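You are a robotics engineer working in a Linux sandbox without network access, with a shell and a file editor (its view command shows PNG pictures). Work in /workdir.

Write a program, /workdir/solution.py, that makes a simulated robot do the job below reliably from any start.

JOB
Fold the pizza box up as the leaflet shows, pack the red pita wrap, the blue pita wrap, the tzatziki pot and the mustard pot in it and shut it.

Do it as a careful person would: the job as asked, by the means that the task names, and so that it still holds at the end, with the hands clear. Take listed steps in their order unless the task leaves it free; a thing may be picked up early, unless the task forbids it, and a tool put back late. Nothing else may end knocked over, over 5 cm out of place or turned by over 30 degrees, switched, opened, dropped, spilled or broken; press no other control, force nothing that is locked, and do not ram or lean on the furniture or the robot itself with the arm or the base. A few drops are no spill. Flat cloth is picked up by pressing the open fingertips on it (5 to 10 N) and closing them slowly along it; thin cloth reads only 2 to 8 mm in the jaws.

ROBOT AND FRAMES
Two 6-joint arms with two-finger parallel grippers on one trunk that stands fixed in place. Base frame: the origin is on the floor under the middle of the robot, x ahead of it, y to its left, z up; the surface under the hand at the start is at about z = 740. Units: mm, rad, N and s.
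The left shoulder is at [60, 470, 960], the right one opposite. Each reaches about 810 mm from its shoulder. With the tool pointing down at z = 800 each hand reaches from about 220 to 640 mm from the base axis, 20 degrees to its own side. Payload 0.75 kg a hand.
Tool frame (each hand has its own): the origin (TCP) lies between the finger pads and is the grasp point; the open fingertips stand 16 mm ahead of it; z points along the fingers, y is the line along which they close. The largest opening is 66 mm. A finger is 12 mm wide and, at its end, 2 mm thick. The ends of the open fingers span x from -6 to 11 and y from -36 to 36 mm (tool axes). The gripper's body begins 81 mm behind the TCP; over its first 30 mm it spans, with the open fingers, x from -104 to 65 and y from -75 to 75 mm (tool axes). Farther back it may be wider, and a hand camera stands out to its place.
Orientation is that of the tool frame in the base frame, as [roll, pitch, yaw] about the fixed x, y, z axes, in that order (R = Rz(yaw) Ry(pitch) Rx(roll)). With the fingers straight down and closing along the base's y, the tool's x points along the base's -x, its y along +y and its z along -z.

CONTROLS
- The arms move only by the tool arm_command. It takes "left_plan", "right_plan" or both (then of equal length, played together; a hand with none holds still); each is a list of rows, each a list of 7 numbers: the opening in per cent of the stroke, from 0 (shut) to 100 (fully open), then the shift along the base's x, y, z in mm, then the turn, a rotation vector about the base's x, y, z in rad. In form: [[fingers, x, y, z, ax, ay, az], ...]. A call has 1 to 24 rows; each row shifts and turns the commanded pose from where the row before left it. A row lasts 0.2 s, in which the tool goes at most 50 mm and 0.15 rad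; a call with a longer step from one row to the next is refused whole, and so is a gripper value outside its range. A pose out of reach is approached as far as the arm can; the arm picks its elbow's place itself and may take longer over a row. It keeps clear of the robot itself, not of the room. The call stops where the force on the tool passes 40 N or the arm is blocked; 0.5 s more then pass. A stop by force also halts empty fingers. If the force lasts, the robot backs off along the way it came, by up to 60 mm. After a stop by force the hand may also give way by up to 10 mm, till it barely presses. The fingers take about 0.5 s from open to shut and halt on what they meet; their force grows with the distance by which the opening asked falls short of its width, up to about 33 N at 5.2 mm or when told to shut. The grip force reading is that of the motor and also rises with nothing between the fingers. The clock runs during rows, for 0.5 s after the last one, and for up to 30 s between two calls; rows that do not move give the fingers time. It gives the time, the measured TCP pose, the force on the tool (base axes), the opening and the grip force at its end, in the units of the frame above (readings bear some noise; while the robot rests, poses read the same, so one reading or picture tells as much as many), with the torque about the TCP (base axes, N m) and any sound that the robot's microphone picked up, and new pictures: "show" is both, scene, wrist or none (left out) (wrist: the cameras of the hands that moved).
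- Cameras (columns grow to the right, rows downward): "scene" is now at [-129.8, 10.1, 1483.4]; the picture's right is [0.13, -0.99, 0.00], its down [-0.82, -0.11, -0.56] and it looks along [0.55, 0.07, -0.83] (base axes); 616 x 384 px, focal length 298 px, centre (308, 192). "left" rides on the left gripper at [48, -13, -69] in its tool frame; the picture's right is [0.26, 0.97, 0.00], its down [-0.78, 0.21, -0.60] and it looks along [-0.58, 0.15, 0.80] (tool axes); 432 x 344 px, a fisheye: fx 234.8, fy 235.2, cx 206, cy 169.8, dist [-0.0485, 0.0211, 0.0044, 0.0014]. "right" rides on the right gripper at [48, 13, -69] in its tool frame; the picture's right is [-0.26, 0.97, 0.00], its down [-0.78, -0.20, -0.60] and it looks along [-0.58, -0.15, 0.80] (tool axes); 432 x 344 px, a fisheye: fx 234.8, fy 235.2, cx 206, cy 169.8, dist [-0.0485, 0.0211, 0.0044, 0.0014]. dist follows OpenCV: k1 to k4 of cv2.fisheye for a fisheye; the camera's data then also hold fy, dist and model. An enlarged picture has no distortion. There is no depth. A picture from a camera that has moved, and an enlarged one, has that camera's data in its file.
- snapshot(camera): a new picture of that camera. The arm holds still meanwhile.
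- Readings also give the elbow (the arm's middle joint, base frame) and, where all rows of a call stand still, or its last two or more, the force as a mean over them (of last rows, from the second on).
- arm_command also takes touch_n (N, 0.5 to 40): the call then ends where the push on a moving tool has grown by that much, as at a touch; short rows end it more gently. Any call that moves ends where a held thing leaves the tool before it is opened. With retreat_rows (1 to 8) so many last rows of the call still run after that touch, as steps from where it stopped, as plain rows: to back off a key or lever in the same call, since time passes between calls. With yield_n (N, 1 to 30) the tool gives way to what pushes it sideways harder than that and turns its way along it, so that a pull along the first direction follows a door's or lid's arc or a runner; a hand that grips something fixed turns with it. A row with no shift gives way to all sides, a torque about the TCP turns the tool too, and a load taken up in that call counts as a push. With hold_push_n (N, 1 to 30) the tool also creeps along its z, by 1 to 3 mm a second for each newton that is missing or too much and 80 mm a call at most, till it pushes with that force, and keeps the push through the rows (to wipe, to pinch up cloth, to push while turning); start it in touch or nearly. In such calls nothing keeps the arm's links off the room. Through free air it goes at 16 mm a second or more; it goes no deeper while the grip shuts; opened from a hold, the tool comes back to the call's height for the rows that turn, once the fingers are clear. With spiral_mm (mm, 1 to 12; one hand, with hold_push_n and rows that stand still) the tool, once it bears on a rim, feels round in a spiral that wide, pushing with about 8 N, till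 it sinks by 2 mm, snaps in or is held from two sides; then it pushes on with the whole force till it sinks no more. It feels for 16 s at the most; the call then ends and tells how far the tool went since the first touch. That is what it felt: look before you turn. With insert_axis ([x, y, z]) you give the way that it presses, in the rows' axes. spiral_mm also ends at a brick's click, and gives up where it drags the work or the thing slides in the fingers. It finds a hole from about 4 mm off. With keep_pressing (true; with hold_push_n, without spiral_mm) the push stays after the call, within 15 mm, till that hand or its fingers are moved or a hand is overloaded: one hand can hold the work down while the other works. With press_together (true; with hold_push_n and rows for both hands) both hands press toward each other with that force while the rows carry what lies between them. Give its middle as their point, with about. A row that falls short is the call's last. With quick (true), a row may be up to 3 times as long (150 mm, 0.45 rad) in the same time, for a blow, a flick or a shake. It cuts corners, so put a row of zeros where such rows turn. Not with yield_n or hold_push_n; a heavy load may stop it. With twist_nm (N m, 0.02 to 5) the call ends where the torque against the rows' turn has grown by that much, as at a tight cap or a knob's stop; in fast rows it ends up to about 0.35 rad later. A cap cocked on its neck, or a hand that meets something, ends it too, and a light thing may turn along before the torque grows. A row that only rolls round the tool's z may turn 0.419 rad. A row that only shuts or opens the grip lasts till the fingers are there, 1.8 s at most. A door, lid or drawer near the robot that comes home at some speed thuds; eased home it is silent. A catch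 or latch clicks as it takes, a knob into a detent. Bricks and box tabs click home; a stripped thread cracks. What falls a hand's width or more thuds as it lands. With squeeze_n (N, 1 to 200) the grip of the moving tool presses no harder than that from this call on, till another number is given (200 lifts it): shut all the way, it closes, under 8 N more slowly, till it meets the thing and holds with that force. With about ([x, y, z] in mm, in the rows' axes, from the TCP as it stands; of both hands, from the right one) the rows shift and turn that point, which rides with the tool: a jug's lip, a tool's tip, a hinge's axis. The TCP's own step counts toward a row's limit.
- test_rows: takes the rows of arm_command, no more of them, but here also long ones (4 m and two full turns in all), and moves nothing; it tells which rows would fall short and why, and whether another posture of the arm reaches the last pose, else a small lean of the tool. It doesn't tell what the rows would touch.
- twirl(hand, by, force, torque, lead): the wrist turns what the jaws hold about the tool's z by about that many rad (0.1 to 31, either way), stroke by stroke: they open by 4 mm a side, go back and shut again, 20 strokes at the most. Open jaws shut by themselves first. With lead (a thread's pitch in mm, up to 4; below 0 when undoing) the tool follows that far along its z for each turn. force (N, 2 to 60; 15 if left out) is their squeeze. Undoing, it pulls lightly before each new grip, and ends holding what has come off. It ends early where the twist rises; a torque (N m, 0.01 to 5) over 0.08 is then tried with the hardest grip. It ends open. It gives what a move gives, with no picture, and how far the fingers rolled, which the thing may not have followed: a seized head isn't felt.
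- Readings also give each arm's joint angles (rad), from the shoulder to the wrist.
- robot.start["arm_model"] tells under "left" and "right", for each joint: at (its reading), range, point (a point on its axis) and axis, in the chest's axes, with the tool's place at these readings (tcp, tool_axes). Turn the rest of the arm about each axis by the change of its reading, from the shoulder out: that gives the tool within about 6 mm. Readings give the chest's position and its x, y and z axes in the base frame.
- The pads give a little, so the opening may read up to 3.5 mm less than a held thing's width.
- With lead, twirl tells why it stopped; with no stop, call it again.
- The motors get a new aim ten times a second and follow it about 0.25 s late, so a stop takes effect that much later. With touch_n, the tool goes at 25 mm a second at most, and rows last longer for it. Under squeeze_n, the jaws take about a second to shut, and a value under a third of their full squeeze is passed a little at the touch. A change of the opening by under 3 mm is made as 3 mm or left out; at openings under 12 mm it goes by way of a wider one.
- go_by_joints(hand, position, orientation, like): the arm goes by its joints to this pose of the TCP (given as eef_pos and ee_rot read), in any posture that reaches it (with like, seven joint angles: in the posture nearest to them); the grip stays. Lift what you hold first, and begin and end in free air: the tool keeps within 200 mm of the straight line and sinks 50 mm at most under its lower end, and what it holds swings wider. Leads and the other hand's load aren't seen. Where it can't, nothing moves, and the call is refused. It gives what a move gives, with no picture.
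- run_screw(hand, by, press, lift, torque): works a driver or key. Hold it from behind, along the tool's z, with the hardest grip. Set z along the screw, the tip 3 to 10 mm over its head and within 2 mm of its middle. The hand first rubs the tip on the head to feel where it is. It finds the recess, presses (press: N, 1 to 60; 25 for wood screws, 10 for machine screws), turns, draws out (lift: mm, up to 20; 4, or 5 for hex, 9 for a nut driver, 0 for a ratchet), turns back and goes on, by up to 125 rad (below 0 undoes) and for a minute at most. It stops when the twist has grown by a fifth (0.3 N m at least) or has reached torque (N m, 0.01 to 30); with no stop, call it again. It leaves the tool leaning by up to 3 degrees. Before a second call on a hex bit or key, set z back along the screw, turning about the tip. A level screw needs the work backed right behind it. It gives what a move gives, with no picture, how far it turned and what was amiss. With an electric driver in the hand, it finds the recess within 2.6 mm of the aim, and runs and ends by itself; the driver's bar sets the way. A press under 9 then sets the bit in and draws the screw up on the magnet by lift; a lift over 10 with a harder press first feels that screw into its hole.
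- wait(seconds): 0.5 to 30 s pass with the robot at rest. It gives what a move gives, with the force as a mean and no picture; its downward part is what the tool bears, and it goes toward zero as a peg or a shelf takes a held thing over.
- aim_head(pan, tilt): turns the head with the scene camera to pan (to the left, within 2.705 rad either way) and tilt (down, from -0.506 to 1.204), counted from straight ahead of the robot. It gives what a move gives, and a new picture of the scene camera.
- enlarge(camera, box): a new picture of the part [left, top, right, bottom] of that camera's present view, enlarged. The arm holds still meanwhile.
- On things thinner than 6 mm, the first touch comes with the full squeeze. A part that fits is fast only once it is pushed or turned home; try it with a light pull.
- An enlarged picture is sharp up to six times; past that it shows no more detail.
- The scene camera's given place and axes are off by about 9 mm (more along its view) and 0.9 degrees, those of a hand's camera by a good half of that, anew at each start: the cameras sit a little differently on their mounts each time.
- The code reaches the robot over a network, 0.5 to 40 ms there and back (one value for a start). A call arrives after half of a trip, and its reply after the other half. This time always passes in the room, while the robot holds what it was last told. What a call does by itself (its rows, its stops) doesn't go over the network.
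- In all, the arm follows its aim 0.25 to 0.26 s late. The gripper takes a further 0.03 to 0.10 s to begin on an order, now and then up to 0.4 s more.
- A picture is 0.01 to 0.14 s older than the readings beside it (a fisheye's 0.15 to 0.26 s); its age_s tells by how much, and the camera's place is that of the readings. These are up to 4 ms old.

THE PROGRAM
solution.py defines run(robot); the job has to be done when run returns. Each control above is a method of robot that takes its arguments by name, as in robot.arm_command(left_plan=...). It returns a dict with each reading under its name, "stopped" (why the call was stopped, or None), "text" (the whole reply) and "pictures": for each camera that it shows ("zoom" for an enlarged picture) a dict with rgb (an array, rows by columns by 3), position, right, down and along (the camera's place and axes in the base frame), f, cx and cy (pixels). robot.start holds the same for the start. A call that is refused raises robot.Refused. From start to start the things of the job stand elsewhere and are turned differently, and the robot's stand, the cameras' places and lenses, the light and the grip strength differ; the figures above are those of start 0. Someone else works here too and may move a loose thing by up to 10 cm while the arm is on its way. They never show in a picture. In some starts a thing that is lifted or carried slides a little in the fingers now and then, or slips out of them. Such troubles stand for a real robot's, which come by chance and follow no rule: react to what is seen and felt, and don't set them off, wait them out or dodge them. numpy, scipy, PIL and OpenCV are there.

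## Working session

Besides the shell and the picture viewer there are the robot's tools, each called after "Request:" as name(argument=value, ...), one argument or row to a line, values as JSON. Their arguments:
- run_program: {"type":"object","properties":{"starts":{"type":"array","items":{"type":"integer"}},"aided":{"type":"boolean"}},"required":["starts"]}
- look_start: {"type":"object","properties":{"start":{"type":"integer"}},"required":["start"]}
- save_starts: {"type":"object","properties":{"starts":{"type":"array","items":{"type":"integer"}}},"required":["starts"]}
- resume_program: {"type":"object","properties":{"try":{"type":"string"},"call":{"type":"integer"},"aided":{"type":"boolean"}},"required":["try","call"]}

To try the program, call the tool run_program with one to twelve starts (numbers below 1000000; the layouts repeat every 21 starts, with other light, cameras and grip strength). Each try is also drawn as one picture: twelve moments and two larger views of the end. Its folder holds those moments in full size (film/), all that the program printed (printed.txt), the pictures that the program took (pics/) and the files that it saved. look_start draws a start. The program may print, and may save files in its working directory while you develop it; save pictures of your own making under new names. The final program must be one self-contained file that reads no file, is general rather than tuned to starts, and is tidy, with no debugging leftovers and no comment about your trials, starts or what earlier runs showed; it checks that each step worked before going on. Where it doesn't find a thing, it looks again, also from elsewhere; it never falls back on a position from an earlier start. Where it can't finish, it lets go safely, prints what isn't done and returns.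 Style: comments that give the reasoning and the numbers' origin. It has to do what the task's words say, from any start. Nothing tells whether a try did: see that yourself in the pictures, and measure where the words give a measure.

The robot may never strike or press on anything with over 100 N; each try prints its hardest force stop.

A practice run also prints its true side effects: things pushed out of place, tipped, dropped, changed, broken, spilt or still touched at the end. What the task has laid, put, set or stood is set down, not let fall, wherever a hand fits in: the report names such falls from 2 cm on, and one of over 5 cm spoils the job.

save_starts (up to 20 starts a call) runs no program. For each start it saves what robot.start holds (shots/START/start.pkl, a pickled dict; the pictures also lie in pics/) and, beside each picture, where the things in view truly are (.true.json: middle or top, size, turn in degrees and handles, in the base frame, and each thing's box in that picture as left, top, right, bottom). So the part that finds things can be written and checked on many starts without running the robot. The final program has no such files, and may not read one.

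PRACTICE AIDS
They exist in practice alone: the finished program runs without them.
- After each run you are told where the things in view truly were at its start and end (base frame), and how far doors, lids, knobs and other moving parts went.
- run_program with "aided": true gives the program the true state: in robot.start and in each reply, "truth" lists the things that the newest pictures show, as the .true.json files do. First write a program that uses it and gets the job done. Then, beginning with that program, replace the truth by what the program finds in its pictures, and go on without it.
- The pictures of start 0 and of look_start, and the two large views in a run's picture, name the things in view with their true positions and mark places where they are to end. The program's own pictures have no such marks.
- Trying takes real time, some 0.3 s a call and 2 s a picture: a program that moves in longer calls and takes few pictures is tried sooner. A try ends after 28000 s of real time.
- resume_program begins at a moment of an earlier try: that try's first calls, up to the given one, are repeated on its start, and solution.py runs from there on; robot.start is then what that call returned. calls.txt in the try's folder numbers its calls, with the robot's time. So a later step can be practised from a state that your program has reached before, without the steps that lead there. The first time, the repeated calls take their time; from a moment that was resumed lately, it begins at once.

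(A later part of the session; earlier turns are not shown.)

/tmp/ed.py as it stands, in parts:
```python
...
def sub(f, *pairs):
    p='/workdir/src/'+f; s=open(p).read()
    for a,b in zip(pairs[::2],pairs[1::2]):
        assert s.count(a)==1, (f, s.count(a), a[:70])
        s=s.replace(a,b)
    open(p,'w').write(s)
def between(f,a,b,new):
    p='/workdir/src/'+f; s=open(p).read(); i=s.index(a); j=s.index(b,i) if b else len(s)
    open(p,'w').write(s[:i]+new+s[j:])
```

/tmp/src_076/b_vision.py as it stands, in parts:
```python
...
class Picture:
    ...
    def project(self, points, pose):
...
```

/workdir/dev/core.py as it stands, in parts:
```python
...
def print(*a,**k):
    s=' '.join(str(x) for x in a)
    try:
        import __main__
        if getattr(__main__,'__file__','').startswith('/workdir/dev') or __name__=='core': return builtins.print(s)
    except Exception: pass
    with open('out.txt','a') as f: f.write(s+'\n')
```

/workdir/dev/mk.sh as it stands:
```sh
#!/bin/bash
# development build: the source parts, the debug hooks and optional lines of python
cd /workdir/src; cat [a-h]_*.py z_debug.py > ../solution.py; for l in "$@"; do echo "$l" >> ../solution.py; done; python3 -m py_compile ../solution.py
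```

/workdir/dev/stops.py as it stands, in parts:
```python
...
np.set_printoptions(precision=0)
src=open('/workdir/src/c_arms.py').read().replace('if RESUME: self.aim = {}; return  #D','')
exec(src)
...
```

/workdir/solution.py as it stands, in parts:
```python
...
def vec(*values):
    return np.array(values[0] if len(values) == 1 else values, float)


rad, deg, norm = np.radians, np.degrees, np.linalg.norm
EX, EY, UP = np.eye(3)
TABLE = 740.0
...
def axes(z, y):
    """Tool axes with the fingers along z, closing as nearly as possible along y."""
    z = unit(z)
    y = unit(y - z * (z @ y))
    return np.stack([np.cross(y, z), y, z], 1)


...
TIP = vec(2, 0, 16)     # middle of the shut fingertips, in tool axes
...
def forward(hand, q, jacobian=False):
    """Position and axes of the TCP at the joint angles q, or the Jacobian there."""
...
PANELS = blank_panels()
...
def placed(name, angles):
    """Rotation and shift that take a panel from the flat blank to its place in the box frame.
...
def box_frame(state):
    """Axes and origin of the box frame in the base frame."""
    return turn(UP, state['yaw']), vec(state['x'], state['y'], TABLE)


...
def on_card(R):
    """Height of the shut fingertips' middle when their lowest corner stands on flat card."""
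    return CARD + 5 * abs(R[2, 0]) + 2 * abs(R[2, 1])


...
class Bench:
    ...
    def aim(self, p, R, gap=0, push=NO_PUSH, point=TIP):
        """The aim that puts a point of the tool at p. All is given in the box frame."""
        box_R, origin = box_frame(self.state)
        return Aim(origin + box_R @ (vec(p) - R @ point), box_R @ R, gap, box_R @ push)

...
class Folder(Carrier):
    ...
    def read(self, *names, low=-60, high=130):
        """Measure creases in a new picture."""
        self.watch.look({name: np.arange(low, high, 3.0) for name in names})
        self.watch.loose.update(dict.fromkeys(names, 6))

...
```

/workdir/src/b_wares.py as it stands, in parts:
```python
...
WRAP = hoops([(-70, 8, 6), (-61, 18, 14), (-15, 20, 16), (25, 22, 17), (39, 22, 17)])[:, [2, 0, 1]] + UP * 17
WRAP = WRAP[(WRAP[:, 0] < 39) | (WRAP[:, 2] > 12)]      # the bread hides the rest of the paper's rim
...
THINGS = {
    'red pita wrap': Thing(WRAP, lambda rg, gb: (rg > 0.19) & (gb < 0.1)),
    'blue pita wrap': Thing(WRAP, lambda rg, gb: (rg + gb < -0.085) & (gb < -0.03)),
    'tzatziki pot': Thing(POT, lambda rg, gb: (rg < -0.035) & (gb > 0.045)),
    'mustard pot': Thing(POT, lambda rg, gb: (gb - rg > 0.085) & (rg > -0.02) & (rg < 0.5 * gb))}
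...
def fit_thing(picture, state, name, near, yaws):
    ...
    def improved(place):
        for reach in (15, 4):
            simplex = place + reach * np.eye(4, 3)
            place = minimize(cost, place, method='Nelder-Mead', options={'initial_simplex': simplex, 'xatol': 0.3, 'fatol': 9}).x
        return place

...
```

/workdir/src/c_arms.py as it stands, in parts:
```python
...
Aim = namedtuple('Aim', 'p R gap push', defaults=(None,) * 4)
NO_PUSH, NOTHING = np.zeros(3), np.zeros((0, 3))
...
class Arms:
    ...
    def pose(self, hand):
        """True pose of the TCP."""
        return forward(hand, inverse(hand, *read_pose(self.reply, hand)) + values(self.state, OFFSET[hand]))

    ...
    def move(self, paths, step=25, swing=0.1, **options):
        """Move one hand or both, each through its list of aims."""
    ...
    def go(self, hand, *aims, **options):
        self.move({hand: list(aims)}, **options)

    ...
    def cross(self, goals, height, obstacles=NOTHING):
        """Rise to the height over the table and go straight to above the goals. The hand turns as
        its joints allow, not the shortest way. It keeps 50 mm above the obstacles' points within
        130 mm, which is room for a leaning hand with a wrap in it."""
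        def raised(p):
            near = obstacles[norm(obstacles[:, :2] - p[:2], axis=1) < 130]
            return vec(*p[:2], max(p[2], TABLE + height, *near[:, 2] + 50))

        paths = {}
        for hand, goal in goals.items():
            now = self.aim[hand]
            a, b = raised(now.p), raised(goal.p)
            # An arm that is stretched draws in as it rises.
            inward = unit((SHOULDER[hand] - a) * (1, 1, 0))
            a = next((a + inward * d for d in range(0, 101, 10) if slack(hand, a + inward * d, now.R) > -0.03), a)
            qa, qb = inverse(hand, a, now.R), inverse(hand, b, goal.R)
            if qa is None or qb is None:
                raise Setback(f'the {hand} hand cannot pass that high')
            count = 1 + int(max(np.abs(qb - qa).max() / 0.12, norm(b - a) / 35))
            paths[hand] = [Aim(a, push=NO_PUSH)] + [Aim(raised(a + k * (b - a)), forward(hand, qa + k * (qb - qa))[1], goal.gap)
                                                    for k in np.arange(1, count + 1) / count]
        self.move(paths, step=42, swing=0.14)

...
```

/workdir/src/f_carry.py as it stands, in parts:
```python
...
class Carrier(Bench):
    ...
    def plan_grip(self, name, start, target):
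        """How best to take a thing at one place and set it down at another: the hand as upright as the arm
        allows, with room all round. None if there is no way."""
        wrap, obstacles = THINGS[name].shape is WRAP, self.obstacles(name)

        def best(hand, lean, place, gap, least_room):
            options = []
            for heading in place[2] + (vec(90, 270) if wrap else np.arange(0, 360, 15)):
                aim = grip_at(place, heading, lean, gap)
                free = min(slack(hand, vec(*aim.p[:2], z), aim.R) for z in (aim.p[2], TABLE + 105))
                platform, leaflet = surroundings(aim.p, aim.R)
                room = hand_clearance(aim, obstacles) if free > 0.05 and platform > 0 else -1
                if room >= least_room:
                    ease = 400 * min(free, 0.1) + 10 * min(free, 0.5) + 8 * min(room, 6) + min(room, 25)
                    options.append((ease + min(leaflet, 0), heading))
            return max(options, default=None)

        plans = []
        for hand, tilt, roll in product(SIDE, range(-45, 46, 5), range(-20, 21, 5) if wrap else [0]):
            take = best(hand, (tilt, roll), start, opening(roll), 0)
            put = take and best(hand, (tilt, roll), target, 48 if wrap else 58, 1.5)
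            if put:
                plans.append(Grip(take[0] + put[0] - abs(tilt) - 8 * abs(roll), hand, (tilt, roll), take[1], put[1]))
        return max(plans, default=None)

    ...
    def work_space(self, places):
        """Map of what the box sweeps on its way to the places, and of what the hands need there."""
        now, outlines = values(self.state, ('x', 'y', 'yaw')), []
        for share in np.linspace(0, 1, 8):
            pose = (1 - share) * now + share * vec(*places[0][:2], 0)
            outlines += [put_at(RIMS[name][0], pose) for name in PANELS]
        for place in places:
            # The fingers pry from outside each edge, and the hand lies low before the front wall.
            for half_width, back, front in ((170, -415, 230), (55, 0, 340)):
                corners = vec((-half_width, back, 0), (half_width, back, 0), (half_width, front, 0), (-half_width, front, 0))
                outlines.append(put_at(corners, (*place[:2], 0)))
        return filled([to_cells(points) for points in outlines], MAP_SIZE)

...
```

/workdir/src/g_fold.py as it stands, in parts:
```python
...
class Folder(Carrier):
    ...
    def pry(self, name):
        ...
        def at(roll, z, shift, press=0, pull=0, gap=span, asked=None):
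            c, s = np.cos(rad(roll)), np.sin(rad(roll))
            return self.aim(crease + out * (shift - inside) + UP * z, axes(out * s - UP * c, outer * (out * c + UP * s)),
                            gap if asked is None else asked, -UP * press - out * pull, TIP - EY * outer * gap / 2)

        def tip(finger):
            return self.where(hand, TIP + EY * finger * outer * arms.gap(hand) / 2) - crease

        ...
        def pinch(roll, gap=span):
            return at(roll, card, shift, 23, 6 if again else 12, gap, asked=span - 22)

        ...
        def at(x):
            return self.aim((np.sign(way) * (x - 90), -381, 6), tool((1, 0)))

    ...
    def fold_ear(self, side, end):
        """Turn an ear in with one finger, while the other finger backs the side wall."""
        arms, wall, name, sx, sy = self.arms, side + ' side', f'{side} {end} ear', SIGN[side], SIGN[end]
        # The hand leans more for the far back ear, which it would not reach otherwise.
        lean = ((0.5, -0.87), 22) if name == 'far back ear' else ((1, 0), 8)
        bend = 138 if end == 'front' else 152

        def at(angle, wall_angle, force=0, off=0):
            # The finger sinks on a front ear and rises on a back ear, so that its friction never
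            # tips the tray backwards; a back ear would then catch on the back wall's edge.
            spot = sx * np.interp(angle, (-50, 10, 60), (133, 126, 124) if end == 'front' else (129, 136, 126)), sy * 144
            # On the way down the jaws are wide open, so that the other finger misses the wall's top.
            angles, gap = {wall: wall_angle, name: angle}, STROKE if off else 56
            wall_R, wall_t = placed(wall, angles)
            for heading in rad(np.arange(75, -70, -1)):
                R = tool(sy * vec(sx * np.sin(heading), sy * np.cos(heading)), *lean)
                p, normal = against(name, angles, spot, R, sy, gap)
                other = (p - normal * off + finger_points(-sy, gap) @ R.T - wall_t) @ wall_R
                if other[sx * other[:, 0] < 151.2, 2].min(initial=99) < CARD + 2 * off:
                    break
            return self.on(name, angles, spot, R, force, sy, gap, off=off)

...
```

```bash
cd /workdir; cut -c1-260 runs/084_start79/out.txt | sed -E 's/ (N|F)(Fear|Bear|side)=[0-9/]+//g' | grep -v " look " | head -30; grep -h -E "^#[0-9]+ [0-9]+s ear" runs/083_*/out.txt | sed -E 's/^#[0-9]+ [0-9]+s ear //; s/ ear from//; s/ +/ /g; s/ lag=/ /; s/[A-Za-z]+=//' | grep back | sort | tr '\n' ';'
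```

```text
#398 693s == roll the front wall over
#404 706s creased [ 0.5 -3.1  4.3] [1.3 0.8 9.1] Iwall=31 Wtop=64 Fwall=87
#406 710s STOP stopped in row 6 (left hand): the held thing left the tool; the commanded pose is now the measured one
#408 712s rolled [-0.9 -0.4 -1.5] Iwall=46 Wtop=97 Fwall=88
#411 717s shut 8.4 [  4.1 104.5  13.4] Iwall=109 Wtop=71 Fwall=90
#414 721s opened 15.2 [  1.  106.   19.7] Iwall=108 Wtop=70 Fwall=90
#416 724s pinched 8.4 14.5 [  0.4 104.9  20.2] Iwall=110 Wtop=71 Fwall=90
#417 726s HEARD click, click
#418 726s rubbed 8.4 [  2.1 105.    9.9] [-0.9 -0.5 19. ] Iwall=100 Wtop=80 Fwall=90
#425 741s  look! [405.9 135.1   0.7] q=0.95 [-0.1  2.1 -0.3] Fwall=89/90 Wtop=50/80 Iwall=61/99
#425 741s == latch the tabs
#431 751s press [ -1.6 103.5  50. ] Iwall=89 Wtop=90 Fwall=89
far back -56 80 [-1.9 -2.1 0.8] 148;far back -56 81 [-2.8 -0.3 -1.6] 148;far back -56 81 [-5.4 1.1 -1. ] 147;far back -56 82 [-4.1 -0.8 -3.8] 148;far back -57 80 [-1.6 0.6 0.4] 146;far back -57 80 [-3.1 1.3 1.8] 145;far back -57 81 [-0.8 -2.4 4.1] 150;far back -57 81 [-1.4 -2.2 1.1] 150;far back -57 81 [-1.6 0.3 0.6] 149;far back -57 81 [-2.7 -1.1 1.5] 151;far back -57 82 [-0.9 -1. 1.2] 150;far back -57 82 [-2.8 1.1 -2.7] 148;near back -46 85 [-0.6 -0.3 0.5] 148;near back -47 86 [-0.5 -1.5 1.7] 149;near back -47 87 [-1.3 -1. 0.2] 147;near back -48 85 [ 0.3 -1.5 1.3] 150;near back -49 87 [ 0.4 1.3 -0.5] 146;near back -50 83 [0.8 1.7 1.9] 144;near back -50 86 [ 1.9 0.5 -0.4] 146;near back -50 87 [0.4 0. 0.5] 146;near back -51 83 [ 0.2 5.5 -2.9] 142;near back -51 88 [-0.4 1.7 -0.8] 144;near back -52 88 [ 1. 1.2 -1.8] 147;near back -53 91 [-0.8 -0.5 2.1] 149;
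```

```bash
cd /workdir; cat > dev/final.sh <<'EOF'
#!/bin/bash
# the final build: the source parts without the debug hooks
cd /workdir/src; cat [a-h]_*.py | grep -v '#D$' > ../solution.py; python3 -m py_compile ../solution.py
EOF
bash dev/final.sh; wc solution.py; awk 'length>120 {print FILENAME": "FNR": "length": "$0}' solution.py | cut -c1-190; python3 - <<'EOF'
import ast,re,builtins,symtable
s=open('/workdir/solution.py').read(); t=ast.parse(s)
names=[n.name for n in ast.walk(t) if isinstance(n,(ast.FunctionDef,ast.ClassDef))]+[x.id for n in t.body if isinstance(n,ast.Assign) for x in ast.walk(n) if isinstance(x,ast.Name) and isinstance(x.ctx,ast.Store)]+[a.asname or a.name for n in t.body if isinstance(n,(ast.Import,ast.ImportFrom)) for a in n.names]
print('once:',[n for n in set(names) if len(re.findall(r'\b'+n+r'\b',s))<2])
def walk(st):
    for y in st.get_symbols():
        if y.is_global() and y.is_referenced() and y.get_name() not in names and not hasattr(builtins,y.get_name()): print('undefined',st.get_name(),y.get_name())
    for c in st.get_children(): walk(c)
walk(symtable.symtable(s,'s','exec'))
for f in ast.walk(t):
    if isinstance(f,ast.FunctionDef):
        st={x.id for x in ast.walk(f) if isinstance(x,ast.Name) and isinstance(x.ctx,ast.Store)}|{a.arg for a in f.args.args}; ld={x.id for x in ast.walk(f) if isinstance(x,ast.Name) and isinstance(x.ctx,ast.Load)}
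        if st-ld-{'_','self'}: print('unused',f.name,st-ld)
EOF
bash dev/mk.sh
```

```text
 1876 12326 94125 solution.py
solution.py: 358: 126:     return ((picture.project(points, picture.pose(state)) - found) * normal).sum(1) / np.hypot(1, (points[:, 2] - TABLE) / 60)
solution.py: 531: 129:             place = minimize(cost, place, method='Nelder-Mead', options={'initial_simplex': simplex, 'xatol': 0.3, 'fatol': 9}).x
solution.py: 726: 128:             paths[hand] = [Aim(a, push=NO_PUSH)] + [Aim(raised(a + k * (b - a)), forward(hand, qa + k * (qb - qa))[1], goal.gap)
solution.py: 1075: 121: HAND_BOXES = vec([(-30, -75, -100), (-112, -25, -138), (-32, -32, -230)], [(30, 75, -60), (65, 25, -66), (32, 32, -100)])
solution.py: 1248: 125:                 corners = vec((-half_width, back, 0), (half_width, back, 0), (half_width, front, 0), (-half_width, front, 0))
solution.py: 1259: 125:         targets = product(range(290, 590, 20), range(-500, 601, 15), (0, 45, 90, 135) if THINGS[name].shape is WRAP else [0])
solution.py: 1384: 121:             return self.aim(crease + out * (shift - inside) + UP * z, axes(out * s - UP * c, outer * (out * c + UP * s)),
solution.py: 1429: 129:             arms.go(hand, *(pinch(roll, span - again * roll / 6) for roll in np.linspace(level, bend, rows + 1)[1:]), swing=0.07)
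solution.py: 1469: 134:             return aim._replace(push=aim.push - box_frame(self.state)[0] @ placed(name, {name: angle})[0] @ PANELS[name].out * inward)
solution.py: 1516: 121:             spot = sx * np.interp(angle, (-50, 10, 60), (133, 126, 124) if end == 'front' else (129, 136, 126)), sy * 144
solution.py: 1626: 127:         arms.go('left', *(at(90, curl, None, 0.13 if curl > 130 else 0.25) for curl in (114, 120, 128, 136, 143, 150)), step=5)
solution.py: 1744: 123:             return self.aim((0, -106.5 - 95 * np.cos(rad(angle)), on_card(R) + 95 * np.sin(rad(angle))), R, 0, -UP * force)
once: ['run']
unused balance {'g', '_'}
```

```bash
cd /workdir; cat > /tmp/e6.py <<'EOF'
exec(open('/workdir/dev/ed.py').read())
sub('b_vision.py',"    return ((picture.project(points, picture.pose(state)) - found) * normal).sum(1) / np.hypot(1, (points[:, 2] - TABLE) / 60)",
"    across = ((picture.project(points, picture.pose(state)) - found) * normal).sum(1)\n    return across / np.hypot(1, (points[:, 2] - TABLE) / 60)")
sub('b_wares.py',"""            simplex = place + reach * np.eye(4, 3)
            place = minimize(cost, place, method='Nelder-Mead', options={'initial_simplex': simplex, 'xatol': 0.3, 'fatol': 9}).x
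""","""            options = {'initial_simplex': place + reach * np.eye(4, 3), 'xatol': 0.3, 'fatol': 9}
            place = minimize(cost, place, method='Nelder-Mead', options=options).x
""")
between('c_arms.py',"            paths[hand] = [Aim(a, push=NO_PUSH)] +","        self.move(paths, step=42","""            paths[hand] = [Aim(a, push=NO_PUSH)]
            for k in np.arange(1, count + 1) / count:
                paths[hand].append(Aim(raised(a + k * (b - a)), forward(hand, qa + k * (qb - qa))[1], goal.gap))
""")
sub('f_carry.py',"(-32, -32, -230)], [(30","(-32, -32, -230)],\n                 [(30",
"""            for half_width, back, front in ((170, -415, 230), (55, 0, 340)):
                corners = vec((-half_width, back, 0), (half_width, back, 0), (half_width, front, 0), (-half_width, front, 0))
""","""            for half, back, front in ((170, -415, 230), (55, 0, 340)):
                corners = vec((-half, back, 0), (half, back, 0), (half, front, 0), (-half, front, 0))
""","""        targets = product(range(290, 590, 20), range(-500, 601, 15), (0, 45, 90, 135) if THINGS[name].shape is WRAP else [0])
""","""        yaws = (0, 45, 90, 135) if THINGS[name].shape is WRAP else [0]
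        targets = product(range(290, 590, 20), range(-500, 601, 15), yaws)
""","""        \"\"\"How best to take a thing at one place and set it down at another: the hand as upright as the arm
        allows, with room all round. None if there is no way.\"\"\"""","""        \"\"\"How best to take a thing at one place and set it down at another: the hand as upright as
        the arm allows, with room all round. None if there is no way.\"\"\"""")
G='g_fold.py'
between(G,"            return self.aim(crease + out * (shift - inside)","        def tip(finger)","""            R = axes(out * s - UP * c, outer * (out * c + UP * s))
            return self.aim(crease + out * (shift - inside) + UP * z, R, gap if asked is None else asked,
                            -UP * press - out * pull, TIP - EY * outer * gap / 2)

""")
sub(G,"""            arms.go(hand, *(pinch(roll, span - again * roll / 6) for roll in np.linspace(level, bend, rows + 1)[1:]), swing=0.07)
""","""            rolls = np.linspace(level, bend, rows + 1)[1:]
            arms.go(hand, *(pinch(roll, span - again * roll / 6) for roll in rolls), swing=0.07)
""","""            return aim._replace(push=aim.push - box_frame(self.state)[0] @ placed(name, {name: angle})[0] @ PANELS[name].out * inward)
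""","""            out = box_frame(self.state)[0] @ placed(name, {name: angle})[0] @ PANELS[name].out
            return aim._replace(push=aim.push - out * inward)
""","""            # The finger sinks on a front ear and rises on a back ear, so that its friction never
            # tips the tray backwards; a back ear would then catch on the back wall's edge.
            spot = sx * np.interp(angle, (-50, 10, 60), (133, 126, 124) if end == 'front' else (129, 136, 126)), sy * 144
""","""            spot = sx * np.interp(angle, (-50, 10, 60), track), sy * 144
""","""        bend = 138 if end == 'front' else 152
""","""        # The finger sinks on a front ear and rises on a back ear, so that its friction never
        # tips the tray backwards; a back ear would then catch on the back wall's edge.
        bend, track = (138, (133, 126, 124)) if end == 'front' else (152, (129, 136, 126))
""","""        arms.go('left', *(at(90, curl, None, 0.13 if curl > 130 else 0.25) for curl in (114, 120, 128, 136, 143, 150)), step=5)
""","""        arms.go('left', *(at(90, curl, None, 0.13 if curl > 130 else 0.25)
                          for curl in (114, 120, 128, 136, 143, 150)), step=5)
""","""            return self.aim((0, -106.5 - 95 * np.cos(rad(angle)), on_card(R) + 95 * np.sin(rad(angle))), R, 0, -UP * force)
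""","""            p = 0, -106.5 - 95 * np.cos(rad(angle)), on_card(R) + 95 * np.sin(rad(angle))
            return self.aim(p, R, 0, -UP * force)
""")
EOF
python3 /tmp/e6.py; bash dev/final.sh; awk 'length>120' solution.py; sed -n '/    def roll_front/,/    def latch/p' solution.py; bash dev/mk.sh; python3 dev/mock2.py "[3]" | head
```

```text
    def roll_front(self):
        """Roll the inner wall over the ears with the leading finger, then pinch it home against the
        other finger, which stays outside the front wall."""
        arms = self.arms

        def at(wall, curl, gap=50, moment=0, off=0):
            # Two creases share the curl, and whichever gives first takes most of it. Only a push
            # close to them loads the wall top's enough more to make sure that it is that one.
            spot, top = np.interp(curl, (85, 110), (174, 198)), np.interp(curl, (13, 100, 150), (0, 70, 85))
            angles = {'front wall': wall, 'wall top': top, 'inner wall': curl - top}
            R = tool((0, 1), (0, -1), np.interp(curl, (35, 90), (20, 0)))
            if gap is None:
                gap = 110 - (against('inner wall', angles, (0, spot), R, -1)[0] + R @ TIP)[1]
            return self.on('inner wall', angles, (0, spot), R, 1000 * moment / (spot - 155.7), -1, gap, off=off)

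        def astride(gap, z, asked=None, force=0):
            return self.aim((0, 109 - gap / 2, z), tool((0, 1)), gap if asked is None else asked, -UP * force)

        if self.angle('wall top') > 30:
            # It has been begun before.
            if self.front_holds():
                return
            self.read('wall top', low=0, high=80)
        self.hold((0, -30), flipped=True)
        if self.angle('wall top') + self.angle('inner wall') > 60:
            ways = BY_FACE, BY_EDGE
            self.regain_front()
        else:
            ways = BY_EDGE,
            self.reach(left=lambda: at(53, 10, off=12))
            arms.go('left', *(at(53 + 37 * k, 10 + 20 * k, moment=0.12 * k) for k in np.linspace(0, 1, 9)), step=5)
            self.expect({'wall top': 52, 'inner wall': 22})
            arms.go('left', *(at(90, curl, moment=0.27) for curl in range(35, 86, 5)), step=3)
            arms.go('left', *(at(90, curl, moment=0.25) for curl in range(90, 111, 4)), step=5)
        arms.go('left', *(at(90, curl, None, 0.13 if curl > 130 else 0.25)
                          for curl in (114, 120, 128, 136, 143, 150)), step=5)
        for way in ways:
            arms.go('left', *(astride(gap, z) for gap, z in way[:3]), step=4)
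            arms.go('left', *(astride(gap, z) for gap, z in way[3:]), *[astride(9, 11, 0)] * 4)
            if arms.gap('left') < 13:
                break
        self.expect({'wall top': 50, 'inner wall': 60})
        arms.wait(2)
        # In a new, light grip the pads slide down the wall and draw its tabs into their slots.
        arms.go('left', *[astride(9, 11, 15)] * 3, astride(9, 19, 15), step=3)
        arms.go('left', *[astride(9, 19, 0)] * 6, squeeze_n=10)
        arms.go('left', astride(9, 3.2, 0, 14), *[astride(9, 3.2, 0, 18)] * 3, step=2)
        arms.go('left', *[astride(9, 8, 46)] * 4, squeeze_n=200)
        arms.lift('left', 70)
        if not self.front_holds():
            raise Setback('the tabs do not catch')

    def regain_front(self):
        """Take up a front wall that is rolled in part. The outer finger stands it up while the leading
        one passes over the inner wall, and then comes down on that as the hand rights itself."""
        def at(wall, lean=45, off=0):
            R, gap = tool((0, 1), (0, -1), lean), 44 + 0.4 * lean
            aim = self.on('front wall', {'front wall': wall}, (0, 146), R, 0, 1, gap)
            return aim._replace(p=aim.p + box_frame(self.state)[0] @ EY * off)

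        self.reach(left=lambda: at(51, off=40))
        self.arms.go('left', *map(at, range(51, 91, 3)), step=6)
        self.arms.go('left', *(at(90, lean) for lean in range(42, -1, -3)), step=6)

    def front_holds(self):
        """Whether the tabs hold the rolled front wall up. Without them it springs back half way."""
        self.withdraw(*SIDE)
        self.read('front wall', low=30, high=95)
        if self.angle('front wall') < 78:
            return False
        self.fix(TRAY)
        return True

    def latch(self):
3
     lift the near side: slack 0.33 hands 50 clear False things 50
     shut the lid: slack 0.22 hands 3 clear True things 15
```

Request:
run_program(
  starts=[84,85,87,91,92,94,97,98,99,100,103],
  aided=true,
)

```text
start 84: the program ran to its end; ended at 1518 s after 895 calls; force stops 1, the hardest at 40 N; side effects: none; picture: runs/085_start84/film.png
truly, at the start (base frame, mm): pizza box middle [401.0, 92.0, 741.0], turned 143.0 degrees; red pita wrap middle [251.0, 479.0, 757.0], turned -18.0 degrees; pizza box inside top [400.0, 91.0, 743.0], turned 143.0 degrees; blue pita wrap middle [415.0, -390.0, 757.0], turned 120.0 degrees; tzatziki pot middle [436.0, 506.0, 756.0], turned -3.0 degrees; mustard pot middle [263.0, -275.0, 756.0], turned -131.0 degrees; pizza box back wall middle [322.0, -12.0, 741.0], turned to -0.0 degrees (shut 90.0, open 0.0); pizza box left back ear middle [423.0, -88.0, 741.0], turned to 0.0 degrees (shut 90.0, open 0.0); pizza box lid middle [246.0, -113.0, 741.0], turned to -0.0 degrees (shut 90.0, open 0.0); pizza box left lid wing middle [337.0, -186.0, 741.0], turned to 0.0 degrees (shut 90.0, open 0.0); pizza box right front ear middle [381.0, 274.0, 741.0], turned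 to 0.0 degrees (shut 90.0, open 0.0); pizza box left side middle [502.0, 16.0, 741.0], turned to 0.0 degrees (shut 90.0, open 0.0); pizza box right back ear middle [222.0, 64.0, 741.0], turned to 0.0 degrees (shut 90.0, open 0.0); pizza box right lid wing middle [151.0, -45.0, 741.0], turned to 0.0 degrees (shut 90.0, open 0.0); pizza box inner wall middle [514.0, 241.0, 741.0], turned to 0.0 degrees (shut 90.0, open 0.0); pizza box wall top middle [498.0, 219.0, 741.0], turned to 0.0 degrees (shut 90.0, open 0.0)
truly, at the end (base frame, mm): pizza box middle [406.0, 80.0, 741.0], turned 180.0 degrees; red pita wrap middle [462.0, 78.0, 760.0], turned -178.0 degrees; blue pita wrap middle [356.0, 79.0, 760.0], turned -1.0 degrees; tzatziki pot middle [407.0, 121.0, 759.0], turned -145.0 degrees; pizza box wall top middle [407.0, 184.0, 791.0], turned to 86.5 degrees (shut 90.0, open 0.0); pizza box front wall middle [407.0, 187.0, 766.0], turned to 89.4 degrees (shut 90.0, open 0.0); pizza box inner wall middle [407.0, 180.0, 767.0], turned to 92.6 degrees (shut 90.0, open 0.0); pizza box lid flap middle [407.0, 175.0, 764.0], turned to 85.5 degrees (shut 90.0, open 0.0)
truly, parts that move: pizza box back wall turns from 90 (shut) to 0 (open) degrees: -0 at the start, -0.1 to 91.6 on the way, 87.6 at the end; pizza box left back ear turns from 90 (shut) to 0 (open) degrees: 0 at the start, -78.9 to 149 on the way, 89.4 at the end; pizza box lid turns from 90 (shut) to 0 (open) degrees: -0 at the start, -2.2 to 94.3 on the way, 94.3 at the end; pizza box left lid wing turns from 90 (shut) to 0 (open) degrees: 0 at the start, 0 to 167.8 on the way, 99.5 at the end; pizza box right front ear turns from 90 (shut) to 0 (open) degrees: 0 at the start, -75.7 to 130.9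 on the way, 89.6 at the end; pizza box left side turns from 90 (shut) to 0 (open) degrees: 0 at the start, 0 to 161.3 on the way, 89.7 at the end; pizza box right back ear turns from 90 (shut) to 0 (open) degrees: 0 at the start, -75.7 to 143.9 on the way, 89.5 at the end; pizza box right lid wing turns from 90 (shut) to 0 (open) degrees: 0 at the start, 0 to 172 on the way, 102.1 at the end
lift the far side: stopped in row 3 (left hand): the force on the tool passed its limit at 40 N (the readings are from after the stop); the commanded pose is now the measured one
pack the red pita wrap: the left hand cannot reach [467. -90. 841.]

start 85: the program ran to its end; ended at 1375 s after 796 calls; force stops 0; side effects: none; picture: runs/085_start85/film.png
truly, at the start (base frame, mm): pizza box middle [467.0, 98.0, 741.0], turned 149.0 degrees; red pita wrap middle [672.0, 245.0, 757.0], turned 9.0 degrees; pizza box inside top [467.0, 97.0, 743.0], turned 149.0 degrees; blue pita wrap middle [317.0, -441.0, 757.0], turned 15.0 degrees; tzatziki pot middle [515.0, 508.0, 756.0], turned 150.0 degrees; mustard pot middle [538.0, -319.0, 756.0], turned -138.0 degrees; pizza box right front ear middle [428.0, 277.0, 741.0], turned to -0.0 degrees (shut 90.0, open 0.0); pizza box right side middle [360.0, 163.0, 741.0], turned to 0.0 degrees (shut 90.0, open 0.0); pizza box front wall middle [535.0, 210.0, 741.0], turned to -0.0 degrees (shut 90.0, open 0.0); pizza box wall top middle [550.0, 234.0, 741.0], turned to 0.0 degrees (shut 90.0, open 0.0); pizza box lid middle [334.0, -122.0, 741.0], turned to 0.0 degrees (shut 90.0, open 0.0); pizza box inner wall middle [564.0, 258.0, 741.0], turned to 0.0 degrees (shut 90.0, open 0.0); pizza box right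 lid wing middle [233.0, -65.0, 741.0], turned to 0.0 degrees (shut 90.0, open 0.0); pizza box lid flap middle [271.0, -226.0, 741.0], turned to 0.0 degrees (shut 90.0, open 0.0); pizza box left lid wing middle [432.0, -185.0, 741.0], turned to 0.0 degrees (shut 90.0, open 0.0); pizza box right back ear middle [292.0, 51.0, 741.0], turned to 0.0 degrees (shut 90.0, open 0.0)
truly, at the end (base frame, mm): pizza box middle [410.0, 86.0, 741.0], turned 179.0 degrees; red pita wrap middle [464.0, 87.0, 760.0], turned 179.0 degrees; blue pita wrap middle [360.0, 85.0, 760.0], turned -1.0 degrees; tzatziki pot middle [412.0, 126.0, 759.0], turned -112.0 degrees; mustard pot middle [414.0, 43.0, 759.0], turned -88.0 degrees; light bulb middle [200.0, 670.0, 1060.0], turned 90.0 degrees; light bulb middle [120.0, 670.0, 1060.0], turned 90.0 degrees; pizza box wall top middle [413.0, 190.0, 791.0], turned to 88.1 degrees (shut 90.0, open 0.0); pizza box front wall middle [413.0, 193.0, 766.0], turned to 89.4 degrees (shut 90.0, open 0.0); pizza box inner wall middle [413.0, 186.0, 767.0], turned to 91.0 degrees (shut 90.0, open 0.0); pizza box lid flap middle [412.0, 182.0, 764.0], turned to 86.6 degrees (shut 90.0, open 0.0); pizza box right side middle [308.0, 89.0, 766.0], turned to 89.5 degrees (shut 90.0, open 0.0); pizza box right lid wing middle [317.0, 85.0, 768.0], turned to 102.3 degrees (shut 90.0, open 0.0); pizza box lid middle [410.0, 80.0, 787.0], turned to 93.3 degrees (shut 90.0, open 0.0)
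truly, parts that move: pizza box right front ear turns from 90 (shut) to 0 (open) degrees: -0 at the start, -71.9 to 129.3 on the way, 89.6 at the end; pizza box right side turns from 90 (shut) to 0 (open) degrees: 0 at the start, 0 to 158.8 on the way, 89.5 at the end; pizza box front wall turns from 90 (shut) to 0 (open) degrees: -0 at the start, -0.2 to 90.6 on the way, 89.4 at the end; pizza box wall top turns from 90 (shut) to 0 (open) degrees: 0 at the start, -1 to 97.6 on the way, 88.1 at the end; pizza box lid turns from 90 (shut) to 0 (open) degrees: 0 at the start, -1.8 to 93.3 on the way, 93.3 at the end; pizza box inner wall turns from 90 (shut) to 0 (open) degrees: 0 at the start, -0.2 to 110 on the way, 91 at the end; pizza box right lid wing turns from 90 (shut) to 0 (open) degrees: 0 at the start, 0 to 172 on the way, 102.3 at the end; pizza box lid flap turns from 90 (shut) to 0 (open) degrees: 0 at the start, 0 to 126.4 on the way, 86.6 at the end
make room: stopped in row 4 (left hand): the held thing left the tool; the commanded pose is now the measured one

start 87: the program ran to its end; ended at 1356 s after 782 calls; force stops 0; side effects: none; picture: runs/085_start87/film.png
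truly, at the start (base frame, mm): pizza box middle [416.0, 186.0, 741.0], turned -169.0 degrees; red pita wrap middle [646.0, 366.0, 757.0], turned 71.0 degrees; pizza box inside top [417.0, 185.0, 743.0], turned -169.0 degrees; blue pita wrap middle [510.0, -303.0, 757.0], turned -10.0 degrees; tzatziki pot middle [302.0, 506.0, 756.0], turned -15.0 degrees; mustard pot middle [314.0, -262.0, 756.0], turned -121.0 degrees; pizza box front wall middle [391.0, 315.0, 741.0], turned to -0.0 degrees (shut 90.0, open 0.0); pizza box wall top middle [385.0, 342.0, 741.0], turned to 0.0 degrees (shut 90.0, open 0.0); pizza box inner wall middle [380.0, 369.0, 741.0], turned to 0.0 degrees (shut 90.0, open 0.0); pizza box left front ear middle [514.0, 341.0, 741.0], turned to -0.0 degrees (shut 90.0, open 0.0); pizza box left side middle [540.0, 211.0, 741.0], turned to 0.0 degrees (shut 90.0, open 0.0); pizza box right lid wing middle [353.0, -92.0, 741.0], turned to 0.0 degrees (shut 90.0, open 0.0); pizza box right front ear middle [267.0, 291.0, 741.0], turned to -0.0 degrees (shut 90.0, open 0.0); pizza box right back ear middle [318.0, 33.0, 741.0], turned to 0.0 degrees (shut 90.0, open 0.0); pizza box right side middle [293.0, 161.0, 741.0], turned to 0.0 degrees (shut 90.0, open 0.0); pizza box lid middle [467.0, -66.0, 741.0], turned to 0.0 degrees (shut 90.0, open 0.0)
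truly, at the end (base frame, mm): pizza box middle [410.0, 96.0, 741.0], turned -180.0 degrees; tzatziki pot middle [411.0, 136.0, 759.0], turned 26.0 degrees; pizza box wall top middle [409.0, 199.0, 791.0], turned to 87.9 degrees (shut 90.0, open 0.0); pizza box front wall middle [409.0, 203.0, 766.0], turned to 89.4 degrees (shut 90.0, open 0.0); pizza box inner wall middle [409.0, 195.0, 767.0], turned to 91.3 degrees (shut 90.0, open 0.0); pizza box lid flap middle [409.0, 191.0, 764.0], turned to 85.5 degrees (shut 90.0, open 0.0); pizza box right side middle [308.0, 95.0, 766.0], turned to 89.9 degrees (shut 90.0, open 0.0); pizza box lid middle [410.0, 89.0, 787.0], turned to 94.3 degrees (shut 90.0, open 0.0); pizza box right lid wing middle [317.0, 91.0, 768.0], turned to 101.9 degrees (shut 90.0, open 0.0)
truly, parts that move: pizza box front wall turns from 90 (shut) to 0 (open) degrees: -0 at the start, -0.2 to 90.6 on the way, 89.4 at the end; pizza box wall top turns from 90 (shut) to 0 (open) degrees: 0 at the start, 0 to 97.9 on the way, 87.9 at the end; pizza box inner wall turns from 90 (shut) to 0 (open) degrees: 0 at the start, 0 to 109.6 on the way, 91.3 at the end; pizza box left front ear turns from 90 (shut) to 0 (open) degrees: -0 at the start, -78.8 to 135.9 on the way, 89.6 at the end; pizza box left side turns from 90 (shut) to 0 (open) degrees: 0 at the start, 0 to 161.1 on the way, 90 at the end; pizza box right lid wing turns from 90 (shut) to 0 (open) degrees: 0 at the start, 0 to 172 on the way, 101.9 at the end; pizza box right front ear turns from 90 (shut) to 0 (open) degrees: -0 at the start, -77.3 to 131.3 on the way, 89.6 at the end; pizza box right back ear turns from 90 (shut) to 0 (open) degrees: 0 at the start, -77.3 to 148.7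 on the way, 89.4 at the end
roll the front wall over: the tabs do not catch
pack the red pita wrap: stopped in row 4 (left hand): the held thing left the tool; the commanded pose is now the measured one

start 91: the program ran to its end; ended at 1103 s after 655 calls; force stops 0; side effects: none; picture: runs/085_start91/film.png
truly, at the start (base frame, mm): pizza box middle [437.0, 201.0, 741.0], turned -180.0 degrees; red pita wrap middle [302.0, 510.0, 757.0], turned 10.0 degrees; pizza box inside top [437.0, 200.0, 743.0], turned -180.0 degrees; blue pita wrap middle [550.0, -340.0, 757.0], turned -33.0 degrees; tzatziki pot middle [401.0, 487.0, 756.0], turned -160.0 degrees; mustard pot middle [278.0, -373.0, 756.0], turned -106.0 degrees; pizza box wall top middle [436.0, 360.0, 741.0], turned to 0.0 degrees (shut 90.0, open 0.0); pizza box front wall middle [436.0, 333.0, 741.0], turned to -0.0 degrees (shut 90.0, open 0.0); pizza box inner wall middle [436.0, 388.0, 741.0], turned to 0.0 degrees (shut 90.0, open 0.0); pizza box right lid wing middle [321.0, -60.0, 741.0], turned to 0.0 degrees (shut 90.0, open 0.0); pizza box left front ear middle [562.0, 334.0, 741.0], turned to -0.0 degrees (shut 90.0, open 0.0); pizza box right front ear middle [310.0, 333.0, 741.0], turned to -0.0 degrees (shut 90.0, open 0.0); pizza box right back ear middle [311.0, 70.0, 741.0], turned to 0.0 degrees (shut 90.0, open 0.0); pizza box lid middle [437.0, -56.0, 741.0], turned to 0.0 degrees (shut 90.0, open 0.0); pizza box left side middle [563.0, 202.0, 741.0], turned to 0.0 degrees (shut 90.0, open 0.0); pizza box back wall middle [437.0, 70.0, 741.0], turned to -0.0 degrees (shut 90.0, open 0.0)
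truly, at the end (base frame, mm): pizza box middle [417.0, 64.0, 799.0], turned 178.0 degrees; red pita wrap middle [302.0, 510.0, 757.0], turned 10.0 degrees; pizza box inside top [417.0, 62.0, 799.0], turned 178.0 degrees; blue pita wrap middle [546.0, -397.0, 757.0], turned -90.0 degrees; tzatziki pot middle [391.0, 544.0, 756.0], turned -134.0 degrees; mustard pot middle [289.0, -396.0, 756.0], turned -111.0 degrees; pizza box lid flap middle [406.0, -283.0, 761.0], turned to 74.0 degrees (shut 90.0, open 0.0); pizza box right front ear middle [347.0, 140.0, 876.0], turned to 89.6 degrees (shut 90.0, open 0.0); pizza box front wall middle [420.0, 141.0, 877.0], turned to 89.4 degrees (shut 90.0, open 0.0); pizza box right lid wing middle [317.0, -177.0, 761.0], turned to 102.5 degrees (shut 90.0, open 0.0); pizza box inner wall middle [420.0, 135.0, 874.0], turned to 89.6 degrees (shut 90.0, open 0.0); pizza box wall top middle [419.0, 125.0, 896.0], turned to 89.6 degrees (shut 90.0, open 0.0); pizza box lid middle [410.0, -176.0, 742.0], turned to -1.3 degrees (shut 90.0, open 0.0); pizza box left lid wing middle [504.0, -183.0, 761.0], turned to 98.9 degrees (shut 90.0, open 0.0); pizza box right side middle [315.0, 54.0, 820.0], turned to 89.3 degrees (shut 90.0, open 0.0)
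truly, parts that move: pizza box wall top turns from 90 (shut) to 0 (open) degrees: 0 at the start, 0 to 98.2 on the way, 89.6 at the end; pizza box front wall turns from 90 (shut) to 0 (open) degrees: -0 at the start, -0.2 to 90.7 on the way, 89.4 at the end; pizza box inner wall turns from 90 (shut) to 0 (open) degrees: 0 at the start, -1.5 to 108.8 on the way, 89.6 at the end; pizza box right lid wing turns from 90 (shut) to 0 (open) degrees: 0 at the start, 0 to 172 on the way, 102.5 at the end; pizza box left front ear turns from 90 (shut) to 0 (open) degrees: -0 at the start, -41.8 to 135.9 on the way, 89.6 at the end; pizza box right front ear turns from 90 (shut) to 0 (open) degrees: -0 at the start, -60.2 to 128.7 on the way, 89.6 at the end; pizza box right back ear turns from 90 (shut) to 0 (open) degrees: 0 at the start, -60.2 to 143 on the way, 84.3 at the end; pizza box lid turns from 90 (shut) to 0 (open) degrees: 0 at the start, -1.3 to 0.5 on the way, -1.3 at the end
lower the tray: the box is not to be seen as expected
lower the tray: the box is not to be seen as expected
lower the tray: the box is not to be seen as expected
lower the tray: the box is not to be seen as expected
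lower the tray: the box is not to be seen as expected
Not done: lower the tray, pack the red pita wrap, pack the blue pita wrap, pack the tzatziki pot, pack the mustard pot, shut the lid

start 92: the program ran to its end; ended at 1304 s after 729 calls; force stops 0; side effects: none; picture: runs/085_start92/film.png
truly, at the start (base frame, mm): pizza box middle [381.0, 212.0, 741.0], turned 171.0 degrees; red pita wrap middle [560.0, 547.0, 757.0], turned -91.0 degrees; pizza box inside top [381.0, 210.0, 743.0], turned 171.0 degrees; blue pita wrap middle [313.0, -349.0, 757.0], turned -155.0 degrees; tzatziki pot middle [415.0, 501.0, 756.0], turned 41.0 degrees; mustard pot middle [470.0, -366.0, 756.0], turned 80.0 degrees; pizza box lid middle [342.0, -42.0, 741.0], turned to 0.0 degrees (shut 90.0, open 0.0); pizza box left lid wing middle [456.0, -63.0, 741.0], turned to 0.0 degrees (shut 90.0, open 0.0); pizza box lid flap middle [323.0, -162.0, 741.0], turned to 0.0 degrees (shut 90.0, open 0.0); pizza box right lid wing middle [226.0, -28.0, 741.0], turned to 0.0 degrees (shut 90.0, open 0.0); pizza box back wall middle [361.0, 82.0, 741.0], turned to -0.0 degrees (shut 90.0, open 0.0); pizza box wall top middle [405.0, 369.0, 741.0], turned to 0.0 degrees (shut 90.0, open 0.0); pizza box inner wall middle [410.0, 396.0, 741.0], turned to 0.0 degrees (shut 90.0, open 0.0); pizza box front wall middle [401.0, 342.0, 741.0], turned to -0.0 degrees (shut 90.0, open 0.0); pizza box left front ear middle [526.0, 324.0, 741.0], turned to -0.0 degrees (shut 90.0, open 0.0); pizza box left back ear middle [486.0, 63.0, 741.0], turned to 0.0 degrees (shut 90.0, open 0.0)
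truly, at the end (base frame, mm): pizza box middle [413.0, 89.0, 741.0], turned 178.0 degrees; red pita wrap middle [466.0, 92.0, 760.0], turned -2.0 degrees; blue pita wrap middle [363.0, 88.0, 760.0], turned -2.0 degrees; tzatziki pot middle [416.0, 129.0, 759.0], turned -46.0 degrees; pizza box wall top middle [417.0, 192.0, 791.0], turned to 88.0 degrees (shut 90.0, open 0.0); pizza box front wall middle [417.0, 196.0, 766.0], turned to 89.4 degrees (shut 90.0, open 0.0); pizza box inner wall middle [416.0, 188.0, 767.0], turned to 91.2 degrees (shut 90.0, open 0.0); pizza box lid flap middle [416.0, 184.0, 764.0], turned to 85.5 degrees (shut 90.0, open 0.0); pizza box right side middle [312.0, 92.0, 766.0], turned to 89.8 degrees (shut 90.0, open 0.0)
truly, parts that move: pizza box lid turns from 90 (shut) to 0 (open) degrees: 0 at the start, -2 to 94.3 on the way, 94.3 at the end; pizza box left lid wing turns from 90 (shut) to 0 (open) degrees: 0 at the start, 0 to 169.3 on the way, 100.3 at the end; pizza box lid flap turns from 90 (shut) to 0 (open) degrees: 0 at the start, 0 to 122.8 on the way, 85.5 at the end; pizza box right lid wing turns from 90 (shut) to 0 (open) degrees: 0 at the start, 0 to 172 on the way, 101.9 at the end; pizza box back wall turns from 90 (shut) to 0 (open) degrees: -0 at the start, -0.2 to 91.4 on the way, 87.6 at the end; pizza box wall top turns from 90 (shut) to 0 (open) degrees: 0 at the start, 0 to 97.4 on the way, 88 at the end; pizza box inner wall turns from 90 (shut) to 0 (open) degrees: 0 at the start, -0.1 to 109.9 on the way, 91.2 at the end; pizza box front wall turns from 90 (shut) to 0 (open) degrees: -0 at the start, -0.2 to 90.6 on the way, 89.4 at the end

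start 94: the program ran to its end; ended at 1442 s after 759 calls; force stops 0; side effects: none; picture: runs/085_start94/film.png
truly, at the start (base frame, mm): pizza box middle [408.0, 85.0, 741.0], turned -170.0 degrees; red pita wrap middle [602.0, 453.0, 757.0], turned 82.0 degrees; pizza box inside top [408.0, 83.0, 743.0], turned -170.0 degrees; blue pita wrap middle [431.0, -432.0, 757.0], turned -120.0 degrees; tzatziki pot middle [712.0, 215.0, 756.0], turned 75.0 degrees; mustard pot middle [307.0, -359.0, 756.0], turned -164.0 degrees; pizza box right lid wing middle [338.0, -192.0, 741.0], turned to 0.0 degrees (shut 90.0, open 0.0); pizza box right back ear middle [306.0, -65.0, 741.0], turned to 0.0 degrees (shut 90.0, open 0.0); pizza box right side middle [283.0, 63.0, 741.0], turned to 0.0 degrees (shut 90.0, open 0.0); pizza box right front ear middle [261.0, 194.0, 741.0], turned to -0.0 degrees (shut 90.0, open 0.0); pizza box lid middle [452.0, -168.0, 741.0], turned to 0.0 degrees (shut 90.0, open 0.0); pizza box back wall middle [430.0, -44.0, 741.0], turned to -0.0 degrees (shut 90.0, open 0.0); pizza box front wall middle [385.0, 214.0, 741.0], turned to -0.0 degrees (shut 90.0, open 0.0); pizza box wall top middle [380.0, 242.0, 741.0], turned to 0.0 degrees (shut 90.0, open 0.0); pizza box inner wall middle [376.0, 269.0, 741.0], turned to 0.0 degrees (shut 90.0, open 0.0); pizza box lid flap middle [473.0, -288.0, 741.0], turned to 0.0 degrees (shut 90.0, open 0.0)
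truly, at the end (base frame, mm): pizza box middle [409.0, 91.0, 741.0], turned -180.0 degrees; red pita wrap middle [462.0, 92.0, 760.0], turned 1.0 degrees; pizza box inside top [409.0, 89.0, 743.0], turned -180.0 degrees; blue pita wrap middle [359.0, 86.0, 760.0], turned -180.0 degrees; tzatziki pot middle [412.0, 132.0, 759.0], turned -29.0 degrees; mustard pot middle [311.0, -436.0, 756.0], turned 170.0 degrees; pizza box lid flap middle [411.0, -242.0, 867.0], turned to 71.5 degrees (shut 90.0, open 0.0); light bulb middle [200.0, 670.0, 1060.0], turned 90.0 degrees; pizza box wall top middle [409.0, 195.0, 791.0], turned to 88.1 degrees (shut 90.0, open 0.0); pizza box front wall middle [409.0, 198.0, 766.0], turned to 89.4 degrees (shut 90.0, open 0.0); pizza box inner wall middle [409.0, 191.0, 767.0], turned to 91.1 degrees (shut 90.0, open 0.0); pizza box right lid wing middle [317.0, -148.0, 824.0], turned to 102.4 degrees (shut 90.0, open 0.0); pizza box lid middle [410.0, -152.0, 805.0], turned to -1.8 degrees (shut 90.0, open 0.0); pizza box left lid wing middle [503.0, -147.0, 824.0], turned to 102.3 degrees (shut 90.0, open 0.0); battery charger middle [370.0, 880.0, 839.0], turned -180.0 degrees; pizza box right side middle [308.0, 91.0, 766.0], turned to 89.8 degrees (shut 90.0, open 0.0)
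truly, parts that move: pizza box right lid wing turns from 90 (shut) to 0 (open) degrees: 0 at the start, 0 to 172 on the way, 102.4 at the end; pizza box right back ear turns from 90 (shut) to 0 (open) degrees: 0 at the start, -77.7 to 148.7 on the way, 87.1 at the end; pizza box right side turns from 90 (shut) to 0 (open) degrees: 0 at the start, 0 to 160.6 on the way, 89.8 at the end; pizza box right front ear turns from 90 (shut) to 0 (open) degrees: -0 at the start, -77.7 to 125.7 on the way, 89.6 at the end; pizza box lid turns from 90 (shut) to 0 (open) degrees: 0 at the start, -1.8 to 0.3 on the way, -1.8 at the end; pizza box back wall turns from 90 (shut) to 0 (open) degrees: -0 at the start, -0.1 to 91.3 on the way, 26.1 at the end; pizza box front wall turns from 90 (shut) to 0 (open) degrees: -0 at the start, -0.2 to 90.6 on the way, 89.4 at the end; pizza box wall top turns from 90 (shut) to 0 (open) degrees: 0 at the start, -0.3 to 97.3 on the way, 88.1 at the end
pack the mustard pot: there is no room for the mustard pot
pack the mustard pot: there is no room for the mustard pot
pack the mustard pot: there is no room for the mustard pot
pack the mustard pot: there is no room for the mustard pot
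pack the mustard pot: there is no room for the mustard pot
Not done: pack the mustard pot, shut the lid

start 97: the program ran to its end; ended at 1368 s after 781 calls; force stops 0; side effects: none; picture: runs/085_start97/film.png
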